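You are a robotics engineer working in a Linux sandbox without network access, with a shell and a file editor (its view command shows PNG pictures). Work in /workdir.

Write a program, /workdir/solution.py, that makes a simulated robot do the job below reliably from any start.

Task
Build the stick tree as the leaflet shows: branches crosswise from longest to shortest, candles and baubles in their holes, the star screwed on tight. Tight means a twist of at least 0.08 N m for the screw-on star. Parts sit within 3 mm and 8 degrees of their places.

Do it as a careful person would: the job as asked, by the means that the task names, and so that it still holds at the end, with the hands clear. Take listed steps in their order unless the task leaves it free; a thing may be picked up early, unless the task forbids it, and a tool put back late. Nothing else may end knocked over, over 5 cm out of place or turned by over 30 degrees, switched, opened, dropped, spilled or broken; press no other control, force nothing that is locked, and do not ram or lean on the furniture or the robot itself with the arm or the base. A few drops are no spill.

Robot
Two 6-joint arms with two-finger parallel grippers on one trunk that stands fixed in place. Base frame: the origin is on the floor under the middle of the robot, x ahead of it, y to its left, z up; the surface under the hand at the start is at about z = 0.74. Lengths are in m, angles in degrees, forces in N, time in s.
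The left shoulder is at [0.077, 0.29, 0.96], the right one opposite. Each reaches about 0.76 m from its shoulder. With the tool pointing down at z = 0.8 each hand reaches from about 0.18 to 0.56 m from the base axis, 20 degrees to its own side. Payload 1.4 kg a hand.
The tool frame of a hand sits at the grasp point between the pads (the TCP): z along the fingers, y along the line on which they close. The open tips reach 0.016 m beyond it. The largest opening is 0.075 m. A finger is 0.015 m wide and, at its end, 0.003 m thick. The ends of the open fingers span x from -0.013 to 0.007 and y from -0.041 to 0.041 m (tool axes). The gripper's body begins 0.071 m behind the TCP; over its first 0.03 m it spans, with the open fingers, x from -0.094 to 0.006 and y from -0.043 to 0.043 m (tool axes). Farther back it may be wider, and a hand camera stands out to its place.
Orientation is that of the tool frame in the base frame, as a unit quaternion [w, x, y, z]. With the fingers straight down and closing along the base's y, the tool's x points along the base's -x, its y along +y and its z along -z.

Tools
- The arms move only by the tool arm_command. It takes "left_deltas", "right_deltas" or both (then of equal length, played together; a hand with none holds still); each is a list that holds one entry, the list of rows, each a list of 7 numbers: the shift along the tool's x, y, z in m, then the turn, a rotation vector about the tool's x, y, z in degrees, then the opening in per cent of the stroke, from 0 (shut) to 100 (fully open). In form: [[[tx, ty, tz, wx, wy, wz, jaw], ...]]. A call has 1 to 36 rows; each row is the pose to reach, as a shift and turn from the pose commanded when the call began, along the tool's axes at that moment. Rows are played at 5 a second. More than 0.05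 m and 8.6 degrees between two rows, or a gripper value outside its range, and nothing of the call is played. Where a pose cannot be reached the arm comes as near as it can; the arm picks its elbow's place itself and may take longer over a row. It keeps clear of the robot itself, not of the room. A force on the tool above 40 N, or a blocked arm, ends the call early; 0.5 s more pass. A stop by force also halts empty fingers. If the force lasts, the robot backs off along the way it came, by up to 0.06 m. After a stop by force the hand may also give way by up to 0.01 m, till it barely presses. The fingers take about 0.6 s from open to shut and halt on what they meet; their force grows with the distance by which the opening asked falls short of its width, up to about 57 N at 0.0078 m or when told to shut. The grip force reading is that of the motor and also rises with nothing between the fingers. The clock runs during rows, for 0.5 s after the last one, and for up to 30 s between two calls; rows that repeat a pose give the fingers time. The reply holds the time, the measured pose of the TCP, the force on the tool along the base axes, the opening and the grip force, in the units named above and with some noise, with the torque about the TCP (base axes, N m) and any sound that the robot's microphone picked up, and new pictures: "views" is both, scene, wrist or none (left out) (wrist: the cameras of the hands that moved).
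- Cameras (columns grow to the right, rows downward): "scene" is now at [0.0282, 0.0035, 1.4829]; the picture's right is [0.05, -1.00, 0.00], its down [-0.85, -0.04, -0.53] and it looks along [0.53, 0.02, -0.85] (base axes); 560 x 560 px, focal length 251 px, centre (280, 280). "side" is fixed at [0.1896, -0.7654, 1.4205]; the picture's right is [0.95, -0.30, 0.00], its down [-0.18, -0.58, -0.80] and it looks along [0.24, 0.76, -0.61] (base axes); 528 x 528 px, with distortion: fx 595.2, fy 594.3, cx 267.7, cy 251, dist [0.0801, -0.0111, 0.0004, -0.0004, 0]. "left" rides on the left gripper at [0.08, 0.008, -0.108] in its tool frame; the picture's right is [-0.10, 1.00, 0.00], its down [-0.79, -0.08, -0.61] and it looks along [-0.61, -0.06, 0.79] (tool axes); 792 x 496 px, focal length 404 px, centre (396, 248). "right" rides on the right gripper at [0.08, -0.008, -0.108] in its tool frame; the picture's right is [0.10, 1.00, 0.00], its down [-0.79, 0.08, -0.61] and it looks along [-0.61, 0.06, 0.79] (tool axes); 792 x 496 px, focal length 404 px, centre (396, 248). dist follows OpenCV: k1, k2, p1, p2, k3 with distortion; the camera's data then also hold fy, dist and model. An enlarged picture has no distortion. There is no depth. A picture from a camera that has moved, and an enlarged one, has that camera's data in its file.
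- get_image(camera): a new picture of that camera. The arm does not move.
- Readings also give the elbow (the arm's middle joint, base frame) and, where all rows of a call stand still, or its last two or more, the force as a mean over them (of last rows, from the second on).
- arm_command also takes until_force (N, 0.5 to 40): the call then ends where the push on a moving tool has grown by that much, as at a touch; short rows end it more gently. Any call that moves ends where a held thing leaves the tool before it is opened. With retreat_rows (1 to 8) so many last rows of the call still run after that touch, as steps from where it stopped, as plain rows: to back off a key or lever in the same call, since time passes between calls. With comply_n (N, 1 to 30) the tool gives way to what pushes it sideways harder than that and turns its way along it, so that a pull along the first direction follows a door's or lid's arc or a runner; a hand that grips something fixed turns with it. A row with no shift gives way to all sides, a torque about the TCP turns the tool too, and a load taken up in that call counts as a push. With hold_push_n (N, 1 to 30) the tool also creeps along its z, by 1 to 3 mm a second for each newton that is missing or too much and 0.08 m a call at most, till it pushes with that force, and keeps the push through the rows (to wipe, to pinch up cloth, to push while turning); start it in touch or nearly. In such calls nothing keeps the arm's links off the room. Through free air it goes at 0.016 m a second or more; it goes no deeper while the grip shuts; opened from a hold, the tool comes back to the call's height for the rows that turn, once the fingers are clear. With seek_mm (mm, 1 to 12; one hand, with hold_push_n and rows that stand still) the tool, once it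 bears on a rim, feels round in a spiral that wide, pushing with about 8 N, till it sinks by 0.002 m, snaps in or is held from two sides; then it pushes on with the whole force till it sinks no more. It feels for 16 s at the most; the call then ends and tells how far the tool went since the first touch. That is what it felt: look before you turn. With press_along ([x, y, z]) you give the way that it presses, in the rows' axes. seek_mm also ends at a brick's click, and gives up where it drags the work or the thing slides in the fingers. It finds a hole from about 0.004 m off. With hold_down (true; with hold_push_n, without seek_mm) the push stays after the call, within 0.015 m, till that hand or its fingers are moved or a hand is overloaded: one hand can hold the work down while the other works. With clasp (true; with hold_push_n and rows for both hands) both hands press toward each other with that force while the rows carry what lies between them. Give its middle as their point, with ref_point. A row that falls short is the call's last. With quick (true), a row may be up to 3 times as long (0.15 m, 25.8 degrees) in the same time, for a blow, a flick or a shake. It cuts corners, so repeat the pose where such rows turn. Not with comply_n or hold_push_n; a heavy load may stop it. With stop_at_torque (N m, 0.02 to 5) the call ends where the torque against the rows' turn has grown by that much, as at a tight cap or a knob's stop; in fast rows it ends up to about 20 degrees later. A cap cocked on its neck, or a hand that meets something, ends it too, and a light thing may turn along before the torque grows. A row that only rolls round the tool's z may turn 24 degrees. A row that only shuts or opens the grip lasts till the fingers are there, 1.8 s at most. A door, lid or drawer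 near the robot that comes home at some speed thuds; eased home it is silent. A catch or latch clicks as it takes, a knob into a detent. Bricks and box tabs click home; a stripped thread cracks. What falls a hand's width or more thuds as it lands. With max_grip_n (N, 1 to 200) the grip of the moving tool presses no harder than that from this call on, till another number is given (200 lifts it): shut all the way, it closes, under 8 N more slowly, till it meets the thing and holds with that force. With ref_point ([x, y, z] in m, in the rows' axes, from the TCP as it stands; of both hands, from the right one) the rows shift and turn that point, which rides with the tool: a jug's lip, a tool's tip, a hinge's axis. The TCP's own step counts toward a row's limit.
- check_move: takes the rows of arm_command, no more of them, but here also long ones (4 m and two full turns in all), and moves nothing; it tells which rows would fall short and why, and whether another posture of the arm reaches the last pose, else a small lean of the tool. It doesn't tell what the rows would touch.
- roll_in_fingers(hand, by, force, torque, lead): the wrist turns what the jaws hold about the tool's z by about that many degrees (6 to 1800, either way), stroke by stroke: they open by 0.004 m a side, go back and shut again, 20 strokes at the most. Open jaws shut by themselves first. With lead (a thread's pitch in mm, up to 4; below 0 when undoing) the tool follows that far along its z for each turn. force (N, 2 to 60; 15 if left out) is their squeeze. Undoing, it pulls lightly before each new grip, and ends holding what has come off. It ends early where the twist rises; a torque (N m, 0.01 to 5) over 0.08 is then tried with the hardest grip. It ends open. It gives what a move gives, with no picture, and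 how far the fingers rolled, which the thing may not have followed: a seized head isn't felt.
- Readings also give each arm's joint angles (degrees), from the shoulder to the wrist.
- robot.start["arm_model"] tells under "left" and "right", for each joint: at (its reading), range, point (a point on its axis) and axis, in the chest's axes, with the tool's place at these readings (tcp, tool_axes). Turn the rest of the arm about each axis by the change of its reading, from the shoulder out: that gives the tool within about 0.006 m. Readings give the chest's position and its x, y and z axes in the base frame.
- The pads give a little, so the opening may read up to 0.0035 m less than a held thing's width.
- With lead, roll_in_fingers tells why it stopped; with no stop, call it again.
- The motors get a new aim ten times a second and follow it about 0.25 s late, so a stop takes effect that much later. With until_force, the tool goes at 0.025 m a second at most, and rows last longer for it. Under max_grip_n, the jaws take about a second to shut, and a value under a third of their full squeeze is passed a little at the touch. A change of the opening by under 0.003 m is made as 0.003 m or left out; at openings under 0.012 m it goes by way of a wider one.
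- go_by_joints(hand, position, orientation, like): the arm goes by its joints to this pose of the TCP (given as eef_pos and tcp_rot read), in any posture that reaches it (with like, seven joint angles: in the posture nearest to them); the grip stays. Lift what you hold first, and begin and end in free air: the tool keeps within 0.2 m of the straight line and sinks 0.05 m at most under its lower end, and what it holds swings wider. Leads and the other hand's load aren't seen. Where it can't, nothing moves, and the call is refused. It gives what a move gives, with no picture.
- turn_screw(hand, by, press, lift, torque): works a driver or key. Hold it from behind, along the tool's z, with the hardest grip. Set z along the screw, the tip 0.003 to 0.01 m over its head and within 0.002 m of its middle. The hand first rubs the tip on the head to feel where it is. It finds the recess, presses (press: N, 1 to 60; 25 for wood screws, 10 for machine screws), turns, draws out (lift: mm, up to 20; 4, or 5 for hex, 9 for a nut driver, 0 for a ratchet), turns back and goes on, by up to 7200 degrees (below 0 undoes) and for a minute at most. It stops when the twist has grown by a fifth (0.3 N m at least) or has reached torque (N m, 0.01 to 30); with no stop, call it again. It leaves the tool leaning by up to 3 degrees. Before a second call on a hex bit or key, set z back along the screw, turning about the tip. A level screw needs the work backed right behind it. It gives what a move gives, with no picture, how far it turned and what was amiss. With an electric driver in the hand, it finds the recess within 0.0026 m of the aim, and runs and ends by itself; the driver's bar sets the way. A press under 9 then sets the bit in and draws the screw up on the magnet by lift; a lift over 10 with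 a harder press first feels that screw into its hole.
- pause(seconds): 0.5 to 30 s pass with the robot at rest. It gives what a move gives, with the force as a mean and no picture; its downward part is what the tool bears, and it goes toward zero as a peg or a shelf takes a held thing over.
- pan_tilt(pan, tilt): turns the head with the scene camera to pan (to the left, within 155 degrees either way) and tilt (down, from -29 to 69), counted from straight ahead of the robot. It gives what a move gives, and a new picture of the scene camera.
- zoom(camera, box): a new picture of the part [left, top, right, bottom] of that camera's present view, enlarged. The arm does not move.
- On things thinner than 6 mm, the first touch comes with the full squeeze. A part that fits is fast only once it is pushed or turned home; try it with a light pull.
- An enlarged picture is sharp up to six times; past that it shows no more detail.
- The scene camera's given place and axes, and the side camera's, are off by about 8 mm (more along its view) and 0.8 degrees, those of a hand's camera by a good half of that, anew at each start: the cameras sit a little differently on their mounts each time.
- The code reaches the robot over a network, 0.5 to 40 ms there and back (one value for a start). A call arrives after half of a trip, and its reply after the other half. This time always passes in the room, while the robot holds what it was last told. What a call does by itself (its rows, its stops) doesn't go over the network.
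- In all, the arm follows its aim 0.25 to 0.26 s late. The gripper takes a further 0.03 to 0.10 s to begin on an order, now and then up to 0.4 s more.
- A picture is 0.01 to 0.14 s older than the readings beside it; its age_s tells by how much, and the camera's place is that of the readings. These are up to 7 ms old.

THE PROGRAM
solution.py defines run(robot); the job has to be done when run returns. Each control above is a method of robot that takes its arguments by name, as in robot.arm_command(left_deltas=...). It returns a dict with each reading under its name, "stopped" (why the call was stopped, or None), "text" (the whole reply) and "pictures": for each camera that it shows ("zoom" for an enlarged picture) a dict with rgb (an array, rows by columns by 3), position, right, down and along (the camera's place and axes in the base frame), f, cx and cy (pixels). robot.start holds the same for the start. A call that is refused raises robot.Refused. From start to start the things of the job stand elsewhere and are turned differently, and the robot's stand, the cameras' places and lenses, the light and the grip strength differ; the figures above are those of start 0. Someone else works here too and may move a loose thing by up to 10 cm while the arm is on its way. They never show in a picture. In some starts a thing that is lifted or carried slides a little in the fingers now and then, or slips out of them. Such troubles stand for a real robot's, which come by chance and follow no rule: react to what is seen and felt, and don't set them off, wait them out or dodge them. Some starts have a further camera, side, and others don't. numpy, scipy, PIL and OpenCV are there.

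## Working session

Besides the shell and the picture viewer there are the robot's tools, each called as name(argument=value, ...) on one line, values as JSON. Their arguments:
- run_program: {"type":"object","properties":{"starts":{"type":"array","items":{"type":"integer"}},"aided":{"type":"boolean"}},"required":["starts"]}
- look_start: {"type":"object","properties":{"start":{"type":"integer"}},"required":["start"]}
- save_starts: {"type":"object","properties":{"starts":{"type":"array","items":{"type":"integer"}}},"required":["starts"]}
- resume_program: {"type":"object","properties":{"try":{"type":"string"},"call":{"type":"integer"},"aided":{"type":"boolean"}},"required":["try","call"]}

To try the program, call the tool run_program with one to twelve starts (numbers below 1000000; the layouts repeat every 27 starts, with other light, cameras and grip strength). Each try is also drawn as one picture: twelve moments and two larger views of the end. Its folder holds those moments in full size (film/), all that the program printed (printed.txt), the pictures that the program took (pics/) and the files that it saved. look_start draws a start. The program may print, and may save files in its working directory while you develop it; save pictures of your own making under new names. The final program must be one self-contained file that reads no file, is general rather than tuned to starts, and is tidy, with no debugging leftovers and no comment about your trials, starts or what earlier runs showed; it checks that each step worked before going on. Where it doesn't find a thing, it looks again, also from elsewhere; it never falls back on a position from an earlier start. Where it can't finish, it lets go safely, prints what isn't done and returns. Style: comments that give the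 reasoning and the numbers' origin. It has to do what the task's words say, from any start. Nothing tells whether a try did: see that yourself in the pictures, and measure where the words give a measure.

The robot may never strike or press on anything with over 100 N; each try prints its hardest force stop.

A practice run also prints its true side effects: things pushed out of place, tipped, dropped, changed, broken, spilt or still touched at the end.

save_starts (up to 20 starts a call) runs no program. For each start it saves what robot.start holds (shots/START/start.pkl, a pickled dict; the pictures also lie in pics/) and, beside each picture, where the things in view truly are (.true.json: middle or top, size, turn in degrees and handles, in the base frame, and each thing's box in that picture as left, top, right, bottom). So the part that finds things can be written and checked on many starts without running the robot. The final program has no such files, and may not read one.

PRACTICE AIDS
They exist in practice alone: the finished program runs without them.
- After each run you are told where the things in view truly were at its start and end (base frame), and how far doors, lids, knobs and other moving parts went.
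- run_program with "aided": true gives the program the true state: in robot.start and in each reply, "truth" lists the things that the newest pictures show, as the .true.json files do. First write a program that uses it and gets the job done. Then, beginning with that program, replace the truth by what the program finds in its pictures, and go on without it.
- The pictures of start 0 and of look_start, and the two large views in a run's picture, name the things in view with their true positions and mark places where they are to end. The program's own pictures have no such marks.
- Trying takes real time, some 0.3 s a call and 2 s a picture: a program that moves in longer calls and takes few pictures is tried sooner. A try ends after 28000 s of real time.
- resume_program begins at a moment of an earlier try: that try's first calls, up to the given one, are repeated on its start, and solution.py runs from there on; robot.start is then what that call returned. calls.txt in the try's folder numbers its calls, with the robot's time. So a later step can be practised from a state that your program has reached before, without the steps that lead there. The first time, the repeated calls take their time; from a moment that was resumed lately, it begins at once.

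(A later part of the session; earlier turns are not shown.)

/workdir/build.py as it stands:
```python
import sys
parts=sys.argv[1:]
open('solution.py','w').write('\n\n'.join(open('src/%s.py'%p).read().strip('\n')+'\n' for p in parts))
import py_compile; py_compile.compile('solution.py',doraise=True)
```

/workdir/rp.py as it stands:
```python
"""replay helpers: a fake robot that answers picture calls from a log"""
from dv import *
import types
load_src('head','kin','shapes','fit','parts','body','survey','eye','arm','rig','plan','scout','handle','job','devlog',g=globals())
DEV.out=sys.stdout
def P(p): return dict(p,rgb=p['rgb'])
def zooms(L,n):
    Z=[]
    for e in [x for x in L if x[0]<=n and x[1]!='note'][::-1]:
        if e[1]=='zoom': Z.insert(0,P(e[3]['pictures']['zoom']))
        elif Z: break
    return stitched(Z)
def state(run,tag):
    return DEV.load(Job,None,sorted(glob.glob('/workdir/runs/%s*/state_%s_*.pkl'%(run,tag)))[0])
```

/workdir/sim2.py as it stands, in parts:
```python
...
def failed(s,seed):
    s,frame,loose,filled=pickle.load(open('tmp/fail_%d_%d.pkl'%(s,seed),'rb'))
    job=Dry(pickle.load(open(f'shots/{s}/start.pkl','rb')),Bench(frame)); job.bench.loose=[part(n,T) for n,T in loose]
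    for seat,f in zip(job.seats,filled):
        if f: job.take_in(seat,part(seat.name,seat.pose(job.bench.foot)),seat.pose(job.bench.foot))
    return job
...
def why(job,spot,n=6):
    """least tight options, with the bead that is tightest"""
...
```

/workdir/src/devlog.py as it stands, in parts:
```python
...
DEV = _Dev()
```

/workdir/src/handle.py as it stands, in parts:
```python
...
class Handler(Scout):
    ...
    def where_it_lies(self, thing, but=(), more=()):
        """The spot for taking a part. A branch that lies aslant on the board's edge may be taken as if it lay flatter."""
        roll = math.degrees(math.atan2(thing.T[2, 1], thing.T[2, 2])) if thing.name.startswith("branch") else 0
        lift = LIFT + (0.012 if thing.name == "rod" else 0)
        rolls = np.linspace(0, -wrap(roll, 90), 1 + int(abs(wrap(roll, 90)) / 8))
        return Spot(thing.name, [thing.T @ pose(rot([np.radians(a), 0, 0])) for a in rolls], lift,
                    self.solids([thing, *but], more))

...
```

```bash
cd /workdir; cat dv.py | head -50; cat lk.py; cat > t51.py <<'EOF'
from sim2 import *
DEV.out=io.StringIO()
for s,n in ((20,'branch 2'),(13,'star')):
    job=failed(s,s); t=[t for t in job.bench.loose if t.name==n][0]; print(s,n,t.p); why(job,job.where_it_lies(t),4)
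EOF
python t51.py
```

```text
"""dev helpers"""
import pickle, glob, json, os, sys
def load_src(*names, g=None):
    for n in names: exec(compile(open('/workdir/src/%s.py' % n).read(), n + '.py', 'exec'), g)
import numpy as np, cv2
np.set_printoptions(precision=4, suppress=True, linewidth=170)
class Pic(dict):
    def __missing__(s, k):
        if k == 'rgb':
            return cv2.imdecode(np.frombuffer(s['jpg'], np.uint8), 1)
        raise KeyError(k)
def load_log(run):
    d = run if os.path.isdir(run) else sorted(glob.glob('/workdir/runs/%s*' % run))[0]
    out = []
    with open(d + '/log.pkl', 'rb') as f:
        while True:
            try: e = pickle.load(f)
            except Exception: break
            if e[3].get('pictures'): e[3]['pictures'] = {c: Pic(p) for c, p in e[3]['pictures'].items()}
            out.append(e)
    return out
def calls(run): return {e[0]: e for e in load_log(run) if e[1] != 'note'}
def draw(view, traces=(), scale=1, label=None):
    im = cv2.resize(view.rgb, None, fx=scale, fy=scale, interpolation=cv2.INTER_CUBIC).copy()
    for t in traces:
        if t.view is not view or not t.n: continue
        miss = t.misfit()[0]; uv = view.project(t.local @ t.thing.T[:3, :3].T + t.thing.T[:3, 3])[0]
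        for p, m, w in zip(uv, miss, t.trust):
            c = (0, 255, 255) if (w > 0.2 and abs(m) < 1.5) else (255, 0, 255)
            cv2.circle(im, tuple(int(v) for v in np.rint(((p + 0.5) * scale - 0.5) * 16)), 18, c, -1, cv2.LINE_AA, 4)
    if label: cv2.putText(im, str(label), (4, 16), 0, 0.55, (255, 255, 0), 2)
    return im
def sheet(ims, out='/workdir/tmp/a.png', cols=2, scale=1.0):
    ims = [cv2.resize(i, None, fx=scale, fy=scale, interpolation=cv2.INTER_AREA) if scale != 1 else i for i in ims]
    h = max(i.shape[0] for i in ims); w = max(i.shape[1] for i in ims); rows = -(-len(ims) // cols)
    M = np.zeros((h * rows, w * cols, 3), np.uint8)
    for k, i in enumerate(ims): M[k // cols * h:k // cols * h + i.shape[0], k % cols * w:k % cols * w + i.shape[1]] = i
    cv2.imwrite(out, M[..., ::-1])
"""lk.py RUN scale cols n[:cam[:x0,y0,x1,y1]] ...  overlay of the look that ended at call n (cam = index of view); prefix r = raw"""
from dv import *
load_src('head','kin','shapes','fit','parts','body','survey',g=globals())
L=load_log(sys.argv[1]); scale=float(sys.argv[2]); cols=int(sys.argv[3]); ims=[]
def look_pictures(L,n):
    i=[k for k,e in enumerate(L) if e[1]=='note' and e[2]['tag']=='look' and e[0]==n][0]; rec=L[i][2]; out=[]
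    for name,pts,T in rec['views']:
        if name in HANDS: p=[e for e in L[:i] if name in (e[3].get('pictures') or {})][-1][3]['pictures'][name]; p=dict(p,rgb=p['rgb'])
        else:
            Z=[]
            for e in L[:i][::-1]:
                if e[1]=='zoom': Z.insert(0,dict(e[3]['pictures']['zoom'],rgb=e[3]['pictures']['zoom']['rgb']))
                elif Z: break
            p=stitched(Z)
        out.append((name,p,pts,T))
    return out,rec
for a in sys.argv[4:]:
    raw=a[0]=='r'; a=a.lstrip('r').split(':'); V,rec=look_pictures(L,int(a[0]))
    for k,(name,p,pts,T) in enumerate(V):
        if len(a)>1 and a[1] and int(a[1])!=k: continue
        box=list(map(int,a[2].split(','))) if len(a)>2 else [0,0,p['rgb'].shape[1],p['rgb'].shape[0]]
        im=cv2.resize(p['rgb'][box[1]:box[3],box[0]:box[2]],None,fx=scale,fy=scale,interpolation=cv2.INTER_CUBIC if scale>1 else cv2.INTER_AREA).copy()
        for u,v,g in [] if raw else pts: cv2.circle(im,(int(((u-box[0]+.5)*scale-.5)*16),int(((v-box[1]+.5)*scale-.5)*16)),16,(0,255,255) if g else (255,0,255),-1,cv2.LINE_AA,4)
        cv2.putText(im,'%s %s'%(a[0],name),(4,16),0,0.55,(255,255,0),2); ims.append(im)
sheet(ims,cols=cols)
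20 branch 2 [ 0.201 -0.221  0.75 ]
   left az -92 p 50 ytilt  0 room 45 hc 1.3 rank 0 [-93.   0.   6.] g/need -2.03 at0 gap -0.0077 [-35. -33. -70.] [ 0.172 -0.096  0.828] [ -65.   28.  -40. -115.  -21.  -18.]
   left az -92 p 50 ytilt  0 room 45 hc 2.8 rank 0 [-93.   0.  14.] g/need -2.03 at2 gap -0.0077 [-35. -33. -70.] [ 0.172 -0.096  0.869] [ -64.   27.  -40. -113.  -21.  -18.]
   left az -92 p 42 ytilt  0 room 53 hc 1.0 rank 0 [-92.   0.   7.] g/need -2.13 at2 gap -0.0080 [-35. -33. -70.] [ 0.172 -0.107  0.866] [-66.  29. -32. -99. -18. -19.]
   left az -92 p 42 ytilt  0 room 54 hc 2.5 rank 0 [-92.   0.  15.] g/need -2.13 at2 gap -0.0080 [-35. -33. -70.] [ 0.172 -0.107  0.874] [-66.  27. -32. -98. -18. -19.]
13 star [0.5665 0.0613 0.748 ]
   left az  -8 p 30 ytilt -0 room 26 hc 3.7 rank 0 [-1. -9. 34.] g/need 0.42 at0 gap 0.0008 [  3. -30.  14.] [ 0.574 -0.003  0.743] [-30.  65.  38. -54.  10.  19.]
   right az  28 p 30 ytilt -0 room 22 hc 2.3 rank 0 [15. -9. 39.] g/need -2.50 at0 gap -0.0170 [ -44.    0. -166.] [ 0.518 -0.     0.923] [ 33.  67.  43. -54.  -2.  -5.]
   left az  28 p 30 ytilt -0 room 2 hc 2.3 rank 0 [15. -9. 39.] g/need -2.98 at0 gap -0.0147 [   0.    4. -118.] [ 0.504 -0.003  0.859] [-33.  76.  62. -29.  25.  57.]
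   left az -44 p 20 ytilt -0 room 3 hc 2.0 rank 0 [  9. -11.  22.] g/need -3.18 at0 gap -0.0062 [  3. -30.  14.] [0.542 0.016 0.745] [-27.  75.  61. -32.  -6. -16.]
```

```bash
cd /workdir && ls && cat b.sh && wc -l src/*.py
```

```text
__pycache__
b.sh
build.py
dims.py
dv.py
e1.py
e2.py
e3.py
ed.py
kin0.py
lay.py
lk.py
mont.py
mv.py
pics
rp.py
runs
shots
sim.py
sim2.py
solution.py
src
src_bak7
start0
t1.py
t10.py
t11.py
t12.py
t13.py
t14.py
t15.py
t16.py
t17.py
t18.py
t19.py
t2.py
t20.py
t21.py
t22.py
t23.py
t24.py
t25.py
t26.py
t27.py
t28.py
t3.py
t30.py
t31.py
t32.py
t33.py
t34.py
t4.py
t40.py
t41.py
t42.py
t43.py
t5.py
t50.py
t51.py
t52.py
t6.py
t7.py
t8.py
t9.py
t_kin.py
tm.py
tmp
tr.py
python build.py head kin shapes fit parts body survey eye arm rig plan scout handle job devlog "$@"
   181 src/arm.py
   149 src/body.py
    54 src/devlog.py
    14 src/eye.py
   261 src/fit.py
   264 src/handle.py
    13 src/head.py
   358 src/job.py
   154 src/kin.py
   143 src/parts.py
   169 src/plan.py
   248 src/rig.py
   133 src/scout.py
   174 src/shapes.py
   225 src/survey.py
    22 src/x1.py
    38 src/x2.py
    65 src/x3.py
    13 src/x4.py
    25 src/x5.py
     9 src/x6.py
    38 src/x7.py
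    29 src/x8.py
    48 src/x9.py
    27 src/x_base.py
    13 src/xa.py
  2867 total
```

```bash
cd /workdir && cat src/devlog.py src/xa.py dv.py
```

```text
import pickle as _pk, time as _tm
class _Log:
    """Development only: keeps every call and reply."""
    def __init__(s, robot):
        s._r = robot; s.start = robot.start; s.Refused = robot.Refused; s.n = 0
        s.f = open('log.pkl', 'wb'); s._w('start', {}, robot.start)
    def _w(s, name, kw, r, wall=0):
        r = dict(r); P = {}
        for c, p in (r.get('pictures') or {}).items():
            p = dict(p); p['jpg'] = cv2.imencode('.png', p.pop('rgb'), [cv2.IMWRITE_PNG_COMPRESSION, 1])[1].tobytes(); P[c] = p
        r['pictures'] = P; r['wall'] = wall; r['cpu'] = _tm.process_time()
        _pk.dump((s.n, name, kw, r), s.f); s.f.flush()
    def note(s, tag, **kw):
        _pk.dump((s.n, 'note', dict(kw, tag=tag), {}), s.f); s.f.flush()
    def __getattr__(s, name):
        fn = getattr(s._r, name)
        def call(**kw):
            t = _tm.time(); r = fn(**kw); s.n += 1; s._w(name, kw, r, _tm.time() - t); return r
        return call
np.set_printoptions(precision=4, suppress=True, linewidth=170)
class _Dev:
    log = None; k = 0; out = None
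    def say(s, *a):
        if s.out is None: s.out = open('dev.txt', 'w')
        print('[%d]' % (s.log.n if s.log else 0), *a, file=s.out, flush=True)
    def look(s, rig, views, traces):
        rec = []
        for v in views:
            pts = []
            for t in traces:
                if t.view is v and t.n:
                    uv = v.project(apply(t.thing.T, t.local))[0]; pts.append(np.column_stack([uv, (t.trust > 0.2) & (abs(t.misfit()[0]) < 1.5)]).astype(np.float32))
            rec.append((v.camera.name, np.vstack(pts) if pts else np.zeros((0, 3)), v.camera.T.copy()))
        things = {id(t.thing): t.thing for t in traces if t.n}
        if s.log: s.log.note('look', views=rec, things=[(t.name, t.T.copy(), t.seen, t.score) for t in things.values()])
    def save(s, job, tag):
        def th(t): return None if t is None else (t.name, t.T, t.doubt, {k: v for k, v in t.__dict__.items() if k not in ('shape', 'carrier')})
        A = {h: {k: (th(v) if k == 'held' else v) for k, v in a.__dict__.items()} for h, a in job.arms.items()}
        st = dict(arms=A, frame=job.bench.frame, foot=th(job.bench.foot), loose=[th(t) for t in job.bench.loose], built=[th(t) for t in job.bench.built], head=th(job.head), lens=job.head_lens, extra=dict(tight=job.tight), seats=[None if x.thing is None else job.bench.built.index(x.thing) for x in job.seats])
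        _pk.dump(st, open('state_%s_%d.pkl' % (tag, s.log.n + s.base), 'wb')); s.say('saved', tag, s.log.n + s.base)
    base = 0
    def load(s, cls, robot, path):
        st = _pk.load(open(path, 'rb')); job = cls.__new__(cls); job.robot = robot; job.rng = np.random.default_rng(2); s.base = int(path.split('_')[-1][:-4])
        def th(x):
            if x is None: return None
            t = Thing(SHAPES.get(x[0]), x[1]); t.__dict__.update(x[3]); return t
        job.arms = {}
        for h, d in st['arms'].items():
            a = Arm.__new__(Arm); a.__dict__.update(d); a.held = th(d['held']); job.arms[h] = a
        job.bench = Bench(st['frame']); job.bench.foot = th(st['foot']); job.bench.loose = [th(t) for t in st['loose']]; job.bench.built = [th(t) for t in st['built']]
        job.head = th(st['head']); job.head_lens = st['lens']; job.seats = leaflet(); job.safe = {}; job.tight = st["extra"].get("tight", False)
        for x, i in zip(job.seats, st.get('seats', range(len(job.bench.built)))): x.thing = None if i is None else job.bench.built[i]
        return job
DEV = _Dev()
def run(robot):
    robot = DEV.log = _Log(robot)
    job = Job(robot)
    try:
        job.wake()
        DEV.save(job, 'awake')
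        job.build()
        print('DONE')
    except (Trouble, robot.Refused) as trouble:
        print('FAILED', trouble, [s.name for s in job.empty_seats()])
    for arm in job.arms.values():
        try: job.park(arm)
        except Trouble as t: print('park', t)
"""dev helpers"""
import pickle, glob, json, os, sys
def load_src(*names, g=None):
    for n in names: exec(compile(open('/workdir/src/%s.py' % n).read(), n + '.py', 'exec'), g)
import numpy as np, cv2
np.set_printoptions(precision=4, suppress=True, linewidth=170)
class Pic(dict):
    def __missing__(s, k):
        if k == 'rgb':
            return cv2.imdecode(np.frombuffer(s['jpg'], np.uint8), 1)
        raise KeyError(k)
def load_log(run):
    d = run if os.path.isdir(run) else sorted(glob.glob('/workdir/runs/%s*' % run))[0]
    out = []
    with open(d + '/log.pkl', 'rb') as f:
        while True:
            try: e = pickle.load(f)
            except Exception: break
            if e[3].get('pictures'): e[3]['pictures'] = {c: Pic(p) for c, p in e[3]['pictures'].items()}
            out.append(e)
    return out
def calls(run): return {e[0]: e for e in load_log(run) if e[1] != 'note'}
def draw(view, traces=(), scale=1, label=None):
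    im = cv2.resize(view.rgb, None, fx=scale, fy=scale, interpolation=cv2.INTER_CUBIC).copy()
    for t in traces:
        if t.view is not view or not t.n: continue
        miss = t.misfit()[0]; uv = view.project(t.local @ t.thing.T[:3, :3].T + t.thing.T[:3, 3])[0]
        for p, m, w in zip(uv, miss, t.trust):
            c = (0, 255, 255) if (w > 0.2 and abs(m) < 1.5) else (255, 0, 255)
            cv2.circle(im, tuple(int(v) for v in np.rint(((p + 0.5) * scale - 0.5) * 16)), 18, c, -1, cv2.LINE_AA, 4)
    if label: cv2.putText(im, str(label), (4, 16), 0, 0.55, (255, 255, 0), 2)
    return im
def sheet(ims, out='/workdir/tmp/a.png', cols=2, scale=1.0):
    ims = [cv2.resize(i, None, fx=scale, fy=scale, interpolation=cv2.INTER_AREA) if scale != 1 else i for i in ims]
    h = max(i.shape[0] for i in ims); w = max(i.shape[1] for i in ims); rows = -(-len(ims) // cols)
    M = np.zeros((h * rows, w * cols, 3), np.uint8)
    for k, i in enumerate(ims): M[k // cols * h:k // cols * h + i.shape[0], k % cols * w:k % cols * w + i.shape[1]] = i
    cv2.imwrite(out, M[..., ::-1])
```

```bash
cd /workdir && cat src/handle.py
```

```text
# ---------------------------------------------------------------- taking parts up and setting them down

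LIFT = 0.033  # clears all that lies on the table, and keeps a branch below the tree's lowest
ORNAMENTS = ("candle", "bauble")


def hole_spot(name, T, solids):
    """A hole in which an ornament ends at pose T. It is let go a little higher, and slides down the rest."""
    return Spot(name, [T @ pose(None, h * UP) for h in (0.003, 0.007)], 0.018, solids, True)


def first(results):
    return next(filter(None, results), None)


def lies(thing):
    return thing.name in ORNAMENTS and thing.T[2, 2] < 0.8


class Handler(Scout):
    """Moves single parts."""

    def solids(self, but=(), more=()):
        """For each hand, what it has to keep off while the other is parked."""
        things = self.bench.things(but) + self.bench.room + list(more)
        return {hand: Solids(things, self.other(arm).beads(self.other(arm).solve(PARKED[OTHER[hand]])))
                for hand, arm in self.arms.items()}

    def touched(self):
        """The tree may have shifted."""
        self.bench.foot.doubt = SLID
        for thing in self.bench.built:
            thing.doubt = TOUCHED

    def where_it_lies(self, thing, but=(), more=()):
        """The spot for taking a part. A branch that lies aslant on the board's edge may be taken as if it lay flatter."""
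        roll = math.degrees(math.atan2(thing.T[2, 1], thing.T[2, 2])) if thing.name.startswith("branch") else 0
        lift = LIFT + (0.012 if thing.name == "rod" else 0)
        rolls = np.linspace(0, -wrap(roll, 90), 1 + int(abs(wrap(roll, 90)) / 8))
        return Spot(thing.name, [thing.T @ pose(rot([np.radians(a), 0, 0])) for a in rolls], lift,
                    self.solids([thing, *but], more))

    def see_close(self, arm, thing, sure):
        """Measure a part that a hand is about to take; someone may have moved it."""
        before = thing.T
        self.look([arm])
        if thing.name == "bauble" and not sure:
            self.bench.find_stem(self.views[0].fixed(), thing, self.covers())
        DEV.say('pick', thing.name, 'score %.2f seen %d' % (thing.score, thing.seen), 'moved %.4f %.1f' % gap(thing.T, before), 'up %.2f' % thing.T[2, 2])
        if thing.score <= 0.65:
            self.bench.loose.remove(thing)
            raise Trouble(f"the {thing.name} is not where it was")
        return abs(apply(thing.T, thing.shape.beads[:, :3]) - apply(before, thing.shape.beads[:, :3])).max()

    def pick(self, thing, reach):
        arm, hold = reach.arm, reach.hold
        self.park(self.other(arm))
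        for attempt in range(3):
            thing.T = min((thing.T @ turn for turn in twins(thing.name)), key=lambda T: gap(T, reach.T)[1])
            thing.doubt, grasp = FOUND, inv(thing.T) @ reach.T @ hold.T
            self.travel(arm, arm.solve(stand_off(thing.T @ grasp)), reach.opening)
            if self.see_close(arm, thing, attempt > 0) < 0.004:
                break
            reach = self.where_it_lies(thing).cheapest(arm, hold, MEASURED)
            if reach is None:
                raise Trouble(f"the {thing.name} lies otherwise than it seemed")
        else:
            raise Trouble(f"the {thing.name} does not keep still")
        self.line(arm, stand_off(thing.T @ grasp, 0.018), 0.008)
        self.see_close(arm, thing, True)
        self.line(arm, stand_off(thing.T @ grasp, 0.005), 0.008)
        miss = self.settle(arm, thing.T @ grasp, (0, 0, 0.008), (0.0015,) * 3, away=way_out(thing.T @ grasp))
        DEV.say('at grip', (miss * 1000).round(1), 'opening', arm.opening, 'asked', arm.jaw)
        self.bench.loose.remove(thing)
        if np.linalg.norm(miss) > 0.005:
            raise Trouble(f"the fingers do not get round the {thing.name}")
        self.set_jaw(arm, hold.width + 0.002, hold.width - 0.002, 0, 0)
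        DEV.say('gripped', arm.opening, hold.width)
        if not 0.8 < (arm.opening + 0.001) / hold.width < 1.25:
            self.set_jaw(arm, reach.opening, reach.opening)
            raise Trouble(f"the fingers missed the {thing.name}")
        # The pads draw the part to the middle between them, and square it unless it catches on its edges.
        square = hold.T if arm.opening < hold.width + 0.0005 else grasp
        arm.held, arm.grip = thing, shifted(inv(square), (inv(arm.tool()) @ thing.T @ grasp)[:3, 3] * (1, 0, 1))
        self.line(arm, shifted(arm.tool(), reach.lift * UP), 0.007)
        self.look([arm])
        DEV.say('lifted %.2f' % thing.score, thing.seen, 'grip off', (difference(arm.grip, inv(hold.T)) * 1000).round(1))

    def present_hold(self, arm):
        back = inv(arm.grip)
        return Hold(back[:3, :3], back[:3, 3], np.zeros(3), arm.opening + 0.001, 0)  # the pads give a millimetre

    def carry(self, arm, spot):
        """Bring what a hand holds over a spot, and return the Reach there. The part may slide on the way, so
        it arrives well above the spot if there is room, and is measured again."""
        for _ in range(3):
            reach, grip = spot.cheapest(arm, self.present_hold(arm), MEASURED), arm.grip
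            if reach is None:
                break
            above = [arm.solve(shifted(reach.T, (reach.lift + h) * UP) @ inv(grip)) for h in (0.023, 0.013, 0.006, 0)]
            self.travel(arm, next((q for q in above if arm.room(q) > 2 and self.obstacles(arm).gap(arm.beads(q)) > 0.006), above[-1]))
            self.look([arm])
            far, turn = gap(grip, arm.grip)
            DEV.say('carried', arm.held.name, 'score %.2f' % arm.held.score, 'slid %.4f %.1f' % (far, turn), 'cost %.1f' % reach.cost, 'play', reach.play)
            if far < 0.004 and turn < 4:
                return reach
        raise Trouble(f"the {arm.held.name} sits badly in the fingers")

    def let_go(self, reach):
        arm = reach.arm
        thing, arm.held = arm.held, None
        self.set_jaw(arm, reach.hold.width - 0.002, reach.opening, reach.opening)
        self.line(arm, stand_off(arm.tool()), 0.008)
        return thing

    def watch(self, arm, tools, points):
        """Bring the other hand's camera to where it sees the points from another side, clear of an arm that is
        to pass through the poses `tools`. Returns the hands that see."""
        watcher, way = self.other(arm), [arm.solve(T) for T in tools] + [arm.q]
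        carried = arm.carried(min(FULL_OPENING, arm.opening + 0.016))
        swept = np.vstack([arm.beads(q, carried) for q in way if q is not None]) + (0, 0, 0, 0.008)
        across = tools[0][:3, 1]
        q = self.viewpoint(watcher, points, lambda sight: 0.2 * (0.3 + abs(unit(sight) @ across)) / np.linalg.norm(sight), swept)
        if q is None:
            return [arm]
        self.travel(watcher, q, FULL_OPENING)
        return [arm, watcher]

    def line_up(self, arm, want, within, eyes, carrier):
        """Bring what a hand holds to the pose that the function `want` gives, which goes by the part `carrier`."""
        for attempt in range(7):
            self.look(*eyes)
            miss = difference(want(), arm.held.T)
            DEV.say('line up', arm.held.name, 'score %.2f %d on %.2f %d' % (arm.held.score, arm.held.seen, carrier.score, carrier.seen), (miss[:3] * 1000).round(2), np.degrees(miss[3:]).round(1))
            if min(arm.held.score, carrier.score) < 0.5:
                raise Trouble(f"the {arm.held.name} or the {carrier.name} is not where it should be")
            if (abs(miss[:3]) < within).all() and np.linalg.norm(miss[3:]) < 0.03:
                return
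            goal = want() @ inv(arm.held.T) @ arm.tool()
            if np.linalg.norm(miss[:3]) > 0.005 or np.linalg.norm(miss[3:]) > 0.03:
                self.line(arm, goal, 0.006)
            self.settle(arm, goal, arm.grip[:3, 3], np.multiply(within, 0.8), 3)

    def stick_in(self, arm, spot, carrier, local, depth=STEM_LENGTH):
        """Set a stem into a hole, or the star's sleeve over its stud, and keep hold of it. `local` is the part's
        pose there in the frame of the part `carrier`. Returns the Reach, and the eyes that watch."""
        thing, from_seat = arm.held, inv(carrier.T @ local)
        reach = self.carry(arm, spot)
        turn, release = pose(rot_z(heading((from_seat @ reach.T)[:3, 0]))), (from_seat @ reach.T)[2, 3]

        def over(height):
            return carrier.T @ local @ pose(None, height * UP) @ turn

        eyes = self.watch(arm, reach.tools(), [over(h)[:3, 3] for h in (0.014, 0.02, 0.033)]), None
        for attempt in range(8):
            # The chamfer finds the hole from 1.3 mm off. In one short step from there it has no time to stray.
            self.line_up(arm, lambda: over(depth + 0.0035), (0.0006, 0.0006, 0.0015), eyes, carrier)
            self.line(arm, over(depth - 0.0045) @ inv(arm.grip), free=False)
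            self.touched()
            self.look(*eyes)
            tip = (inv(over(0)) @ thing.T)[:3, 3]
            DEV.say('tip', (tip * 1000).round(1), 'scores %.2f %.2f' % (thing.score, carrier.score), 'carrier', (carrier.T[2, :2] * 1000).round(), heading(carrier.T[:, 0]))
            if min(thing.score, carrier.score) > 0.5 and tip[2] < depth - 0.002 and np.linalg.norm(tip[:2]) < 0.0016:
                break
            self.line(arm, shifted(arm.tool(), 0.011 * UP), 0.006, free=False)
            self.touched()
        else:
            raise Trouble(f"the {thing.name} does not find its hole")
        self.line(arm, over(release) @ inv(arm.grip), 0.004, free=False)
        self.touched()
        return reach, eyes

    def free_poses(self, thing):
        """Poses in which a part could rest clear of the others, each with the rack in whose hole it would stand,
        or None on the board or the table."""
        bench = self.bench
        near = Solids(bench.loose + bench.room[1:])
        for rack, T in bench.rack_holes() if thing.name in ORNAMENTS else ():
            if near.gap(moved_beads(T, thing.shape.beads)) > 0.012:
                yield T, rack
        near = Solids([t for t in bench.things([thing]) if t.name != "board"])
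        for attempt in range(6000):
            R, height = (np.eye(3), 0.0) if thing.name == "bauble" and attempt % 2 else resting(thing.name)
            p = np.array([self.rng.uniform(0.22, 0.58), self.rng.uniform(-0.38, 0.38), 0])
            T = pose(rot_z(self.rng.uniform(0, 360)) @ R)
            T[:3, 3] = p + (bench.floor(p) + height) * UP - T[:3, :3] @ thing.shape.bounds[0] * (1, 1, 0)
            beads = moved_beads(T, thing.shape.beads)
            x, y, _ = apply(inv(bench.frame), beads[:, :3]).T
            if -0.15 < x.min() and x.max() < 0.13 and abs(y).max() < 0.4 and near.gap(beads) > (0.025 if attempt < 1500 else 0.012):
                yield T, None

    def resting_spot(self, thing, T, rack):
        solids = self.solids([thing])
        if rack:
            return hole_spot(thing.name, T, solids)
        return Spot(thing.name, [shifted(T, h * UP) for h in (0, 0.003)], LIFT, solids)

    def put_down(self, arm, T, rack):
        """Leave what a hand holds at one of its free poses."""
        thing, spot = arm.held, self.resting_spot(arm.held, T, rack)
        if rack:
            reach, _ = self.stick_in(arm, spot, rack, inv(rack.T) @ T)
        else:
            reach = self.carry(arm, spot)
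            self.line(arm, shifted(reach.T, 0.006 * UP) @ inv(arm.grip), 0.008)
            self.line(arm, shifted(reach.T, -0.002 * UP) @ inv(arm.grip), 0.003, free=False)
        self.let_go(reach)
        thing.T, thing.doubt = pose(reach.T[:3, :3], T[:3, 3]), SEATED if rack else FOUND
        self.bench.loose.append(thing)
        self.look([arm])
        DEV.say('put down', thing.name, 'score %.2f' % thing.score, 'off %.4f %.1f' % gap(thing.T, reach.T), 'rack' if rack else '')

    def plan_shift(self, thing, goals, but=(), more=(), anyhow=False):
        """The part, a Reach at it, and a free pose for it from where one hold will bring it to one of the spots `goals`,
        once the things `but` are gone and `more` have come. With `anyhow` the pose need not be such a one."""
        arms, here, found = self.arms.values(), self.where_it_lies(thing), []
        if best_move(arms, here) is None:
            return None
        goals = [(goal, best[0] + 5) for goal in goals if (best := best_move(arms, goal))]
        for T, rack in itertools.islice(self.free_poses(thing), 150):
            now = best_move(arms, here, self.resting_spot(thing, T, rack))
            there = now and self.where_it_lies(part(thing.name, T), [thing, *but], more)
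            later = now and first(best_move(arms, goal, there, limit=limit) for goal, limit in goals)
            if later or now and anyhow:
                # An ornament is safest in a hole, and much easier to set into the tree if it stands than if it lies.
                extra = 10 * (rack is None) + 10 * (T[2, 2] < 0.8)
                found.append((now[0] + (later[0] if later else 100) + extra, now[1], T, rack))
                if sum(cost < 100 for cost, *_ in found) == 4:
                    break
        return (thing, *min(found, key=lambda f: f[0])[1:]) if found else None

    def shift(self, thing, take, T, rack):
        DEV.say('shift', thing.name, take.arm.hand, thing.p.round(3), T[:3, 3].round(3), 'rack' if rack else '')
        self.pick(thing, take)
        self.put_down(take.arm, T, rack)

    def draw_back(self, arm):
        """Get a hand clear of what it may touch: straight up with a part, and else back along the fingers."""
        solids = self.obstacles(arm)
        if arm.held:
            beads = moved_beads(arm.tool() @ arm.grip, arm.held.shape.beads)
            height = next((h for h in np.arange(0, 0.2, 0.005) if solids.gap(beads + (0, 0, h, 0)) > 0.005), 0)
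            if height:
                self.line(arm, shifted(arm.tool(), (height + 0.005) * UP), 0.006, free=False)
        elif gap(arm.tool(), PARKED[arm.hand])[0] > 0.04:
            if arm.jaw < arm.opening - 0.002:
                self.set_jaw(arm, *3 * [arm.opening + 0.008], max_grip_n=200)
            q = arm.solve(stand_off(arm.tool()))
            if arm.room(q) > 0 and solids.gap(arm.beads(q)) > min(0.015, solids.gap(arm.beads())):
                self.line(arm, arm.tool(q), 0.008, free=False)

    def empty_hands(self):
        for arm in self.arms.values():
            self.draw_back(arm)
        for arm in self.arms.values():
            if arm.held:
                self.park(self.other(arm))
                self.look([arm])
                for T, rack in itertools.islice(self.free_poses(arm.held), 300):
                    if self.resting_spot(arm.held, T, rack).cheapest(arm, self.present_hold(arm), 0.75 * MEASURED):
                        self.put_down(arm, T, rack)
                        break
                else:
                    raise Trouble(f"there is no place for the {arm.held.name}")
```

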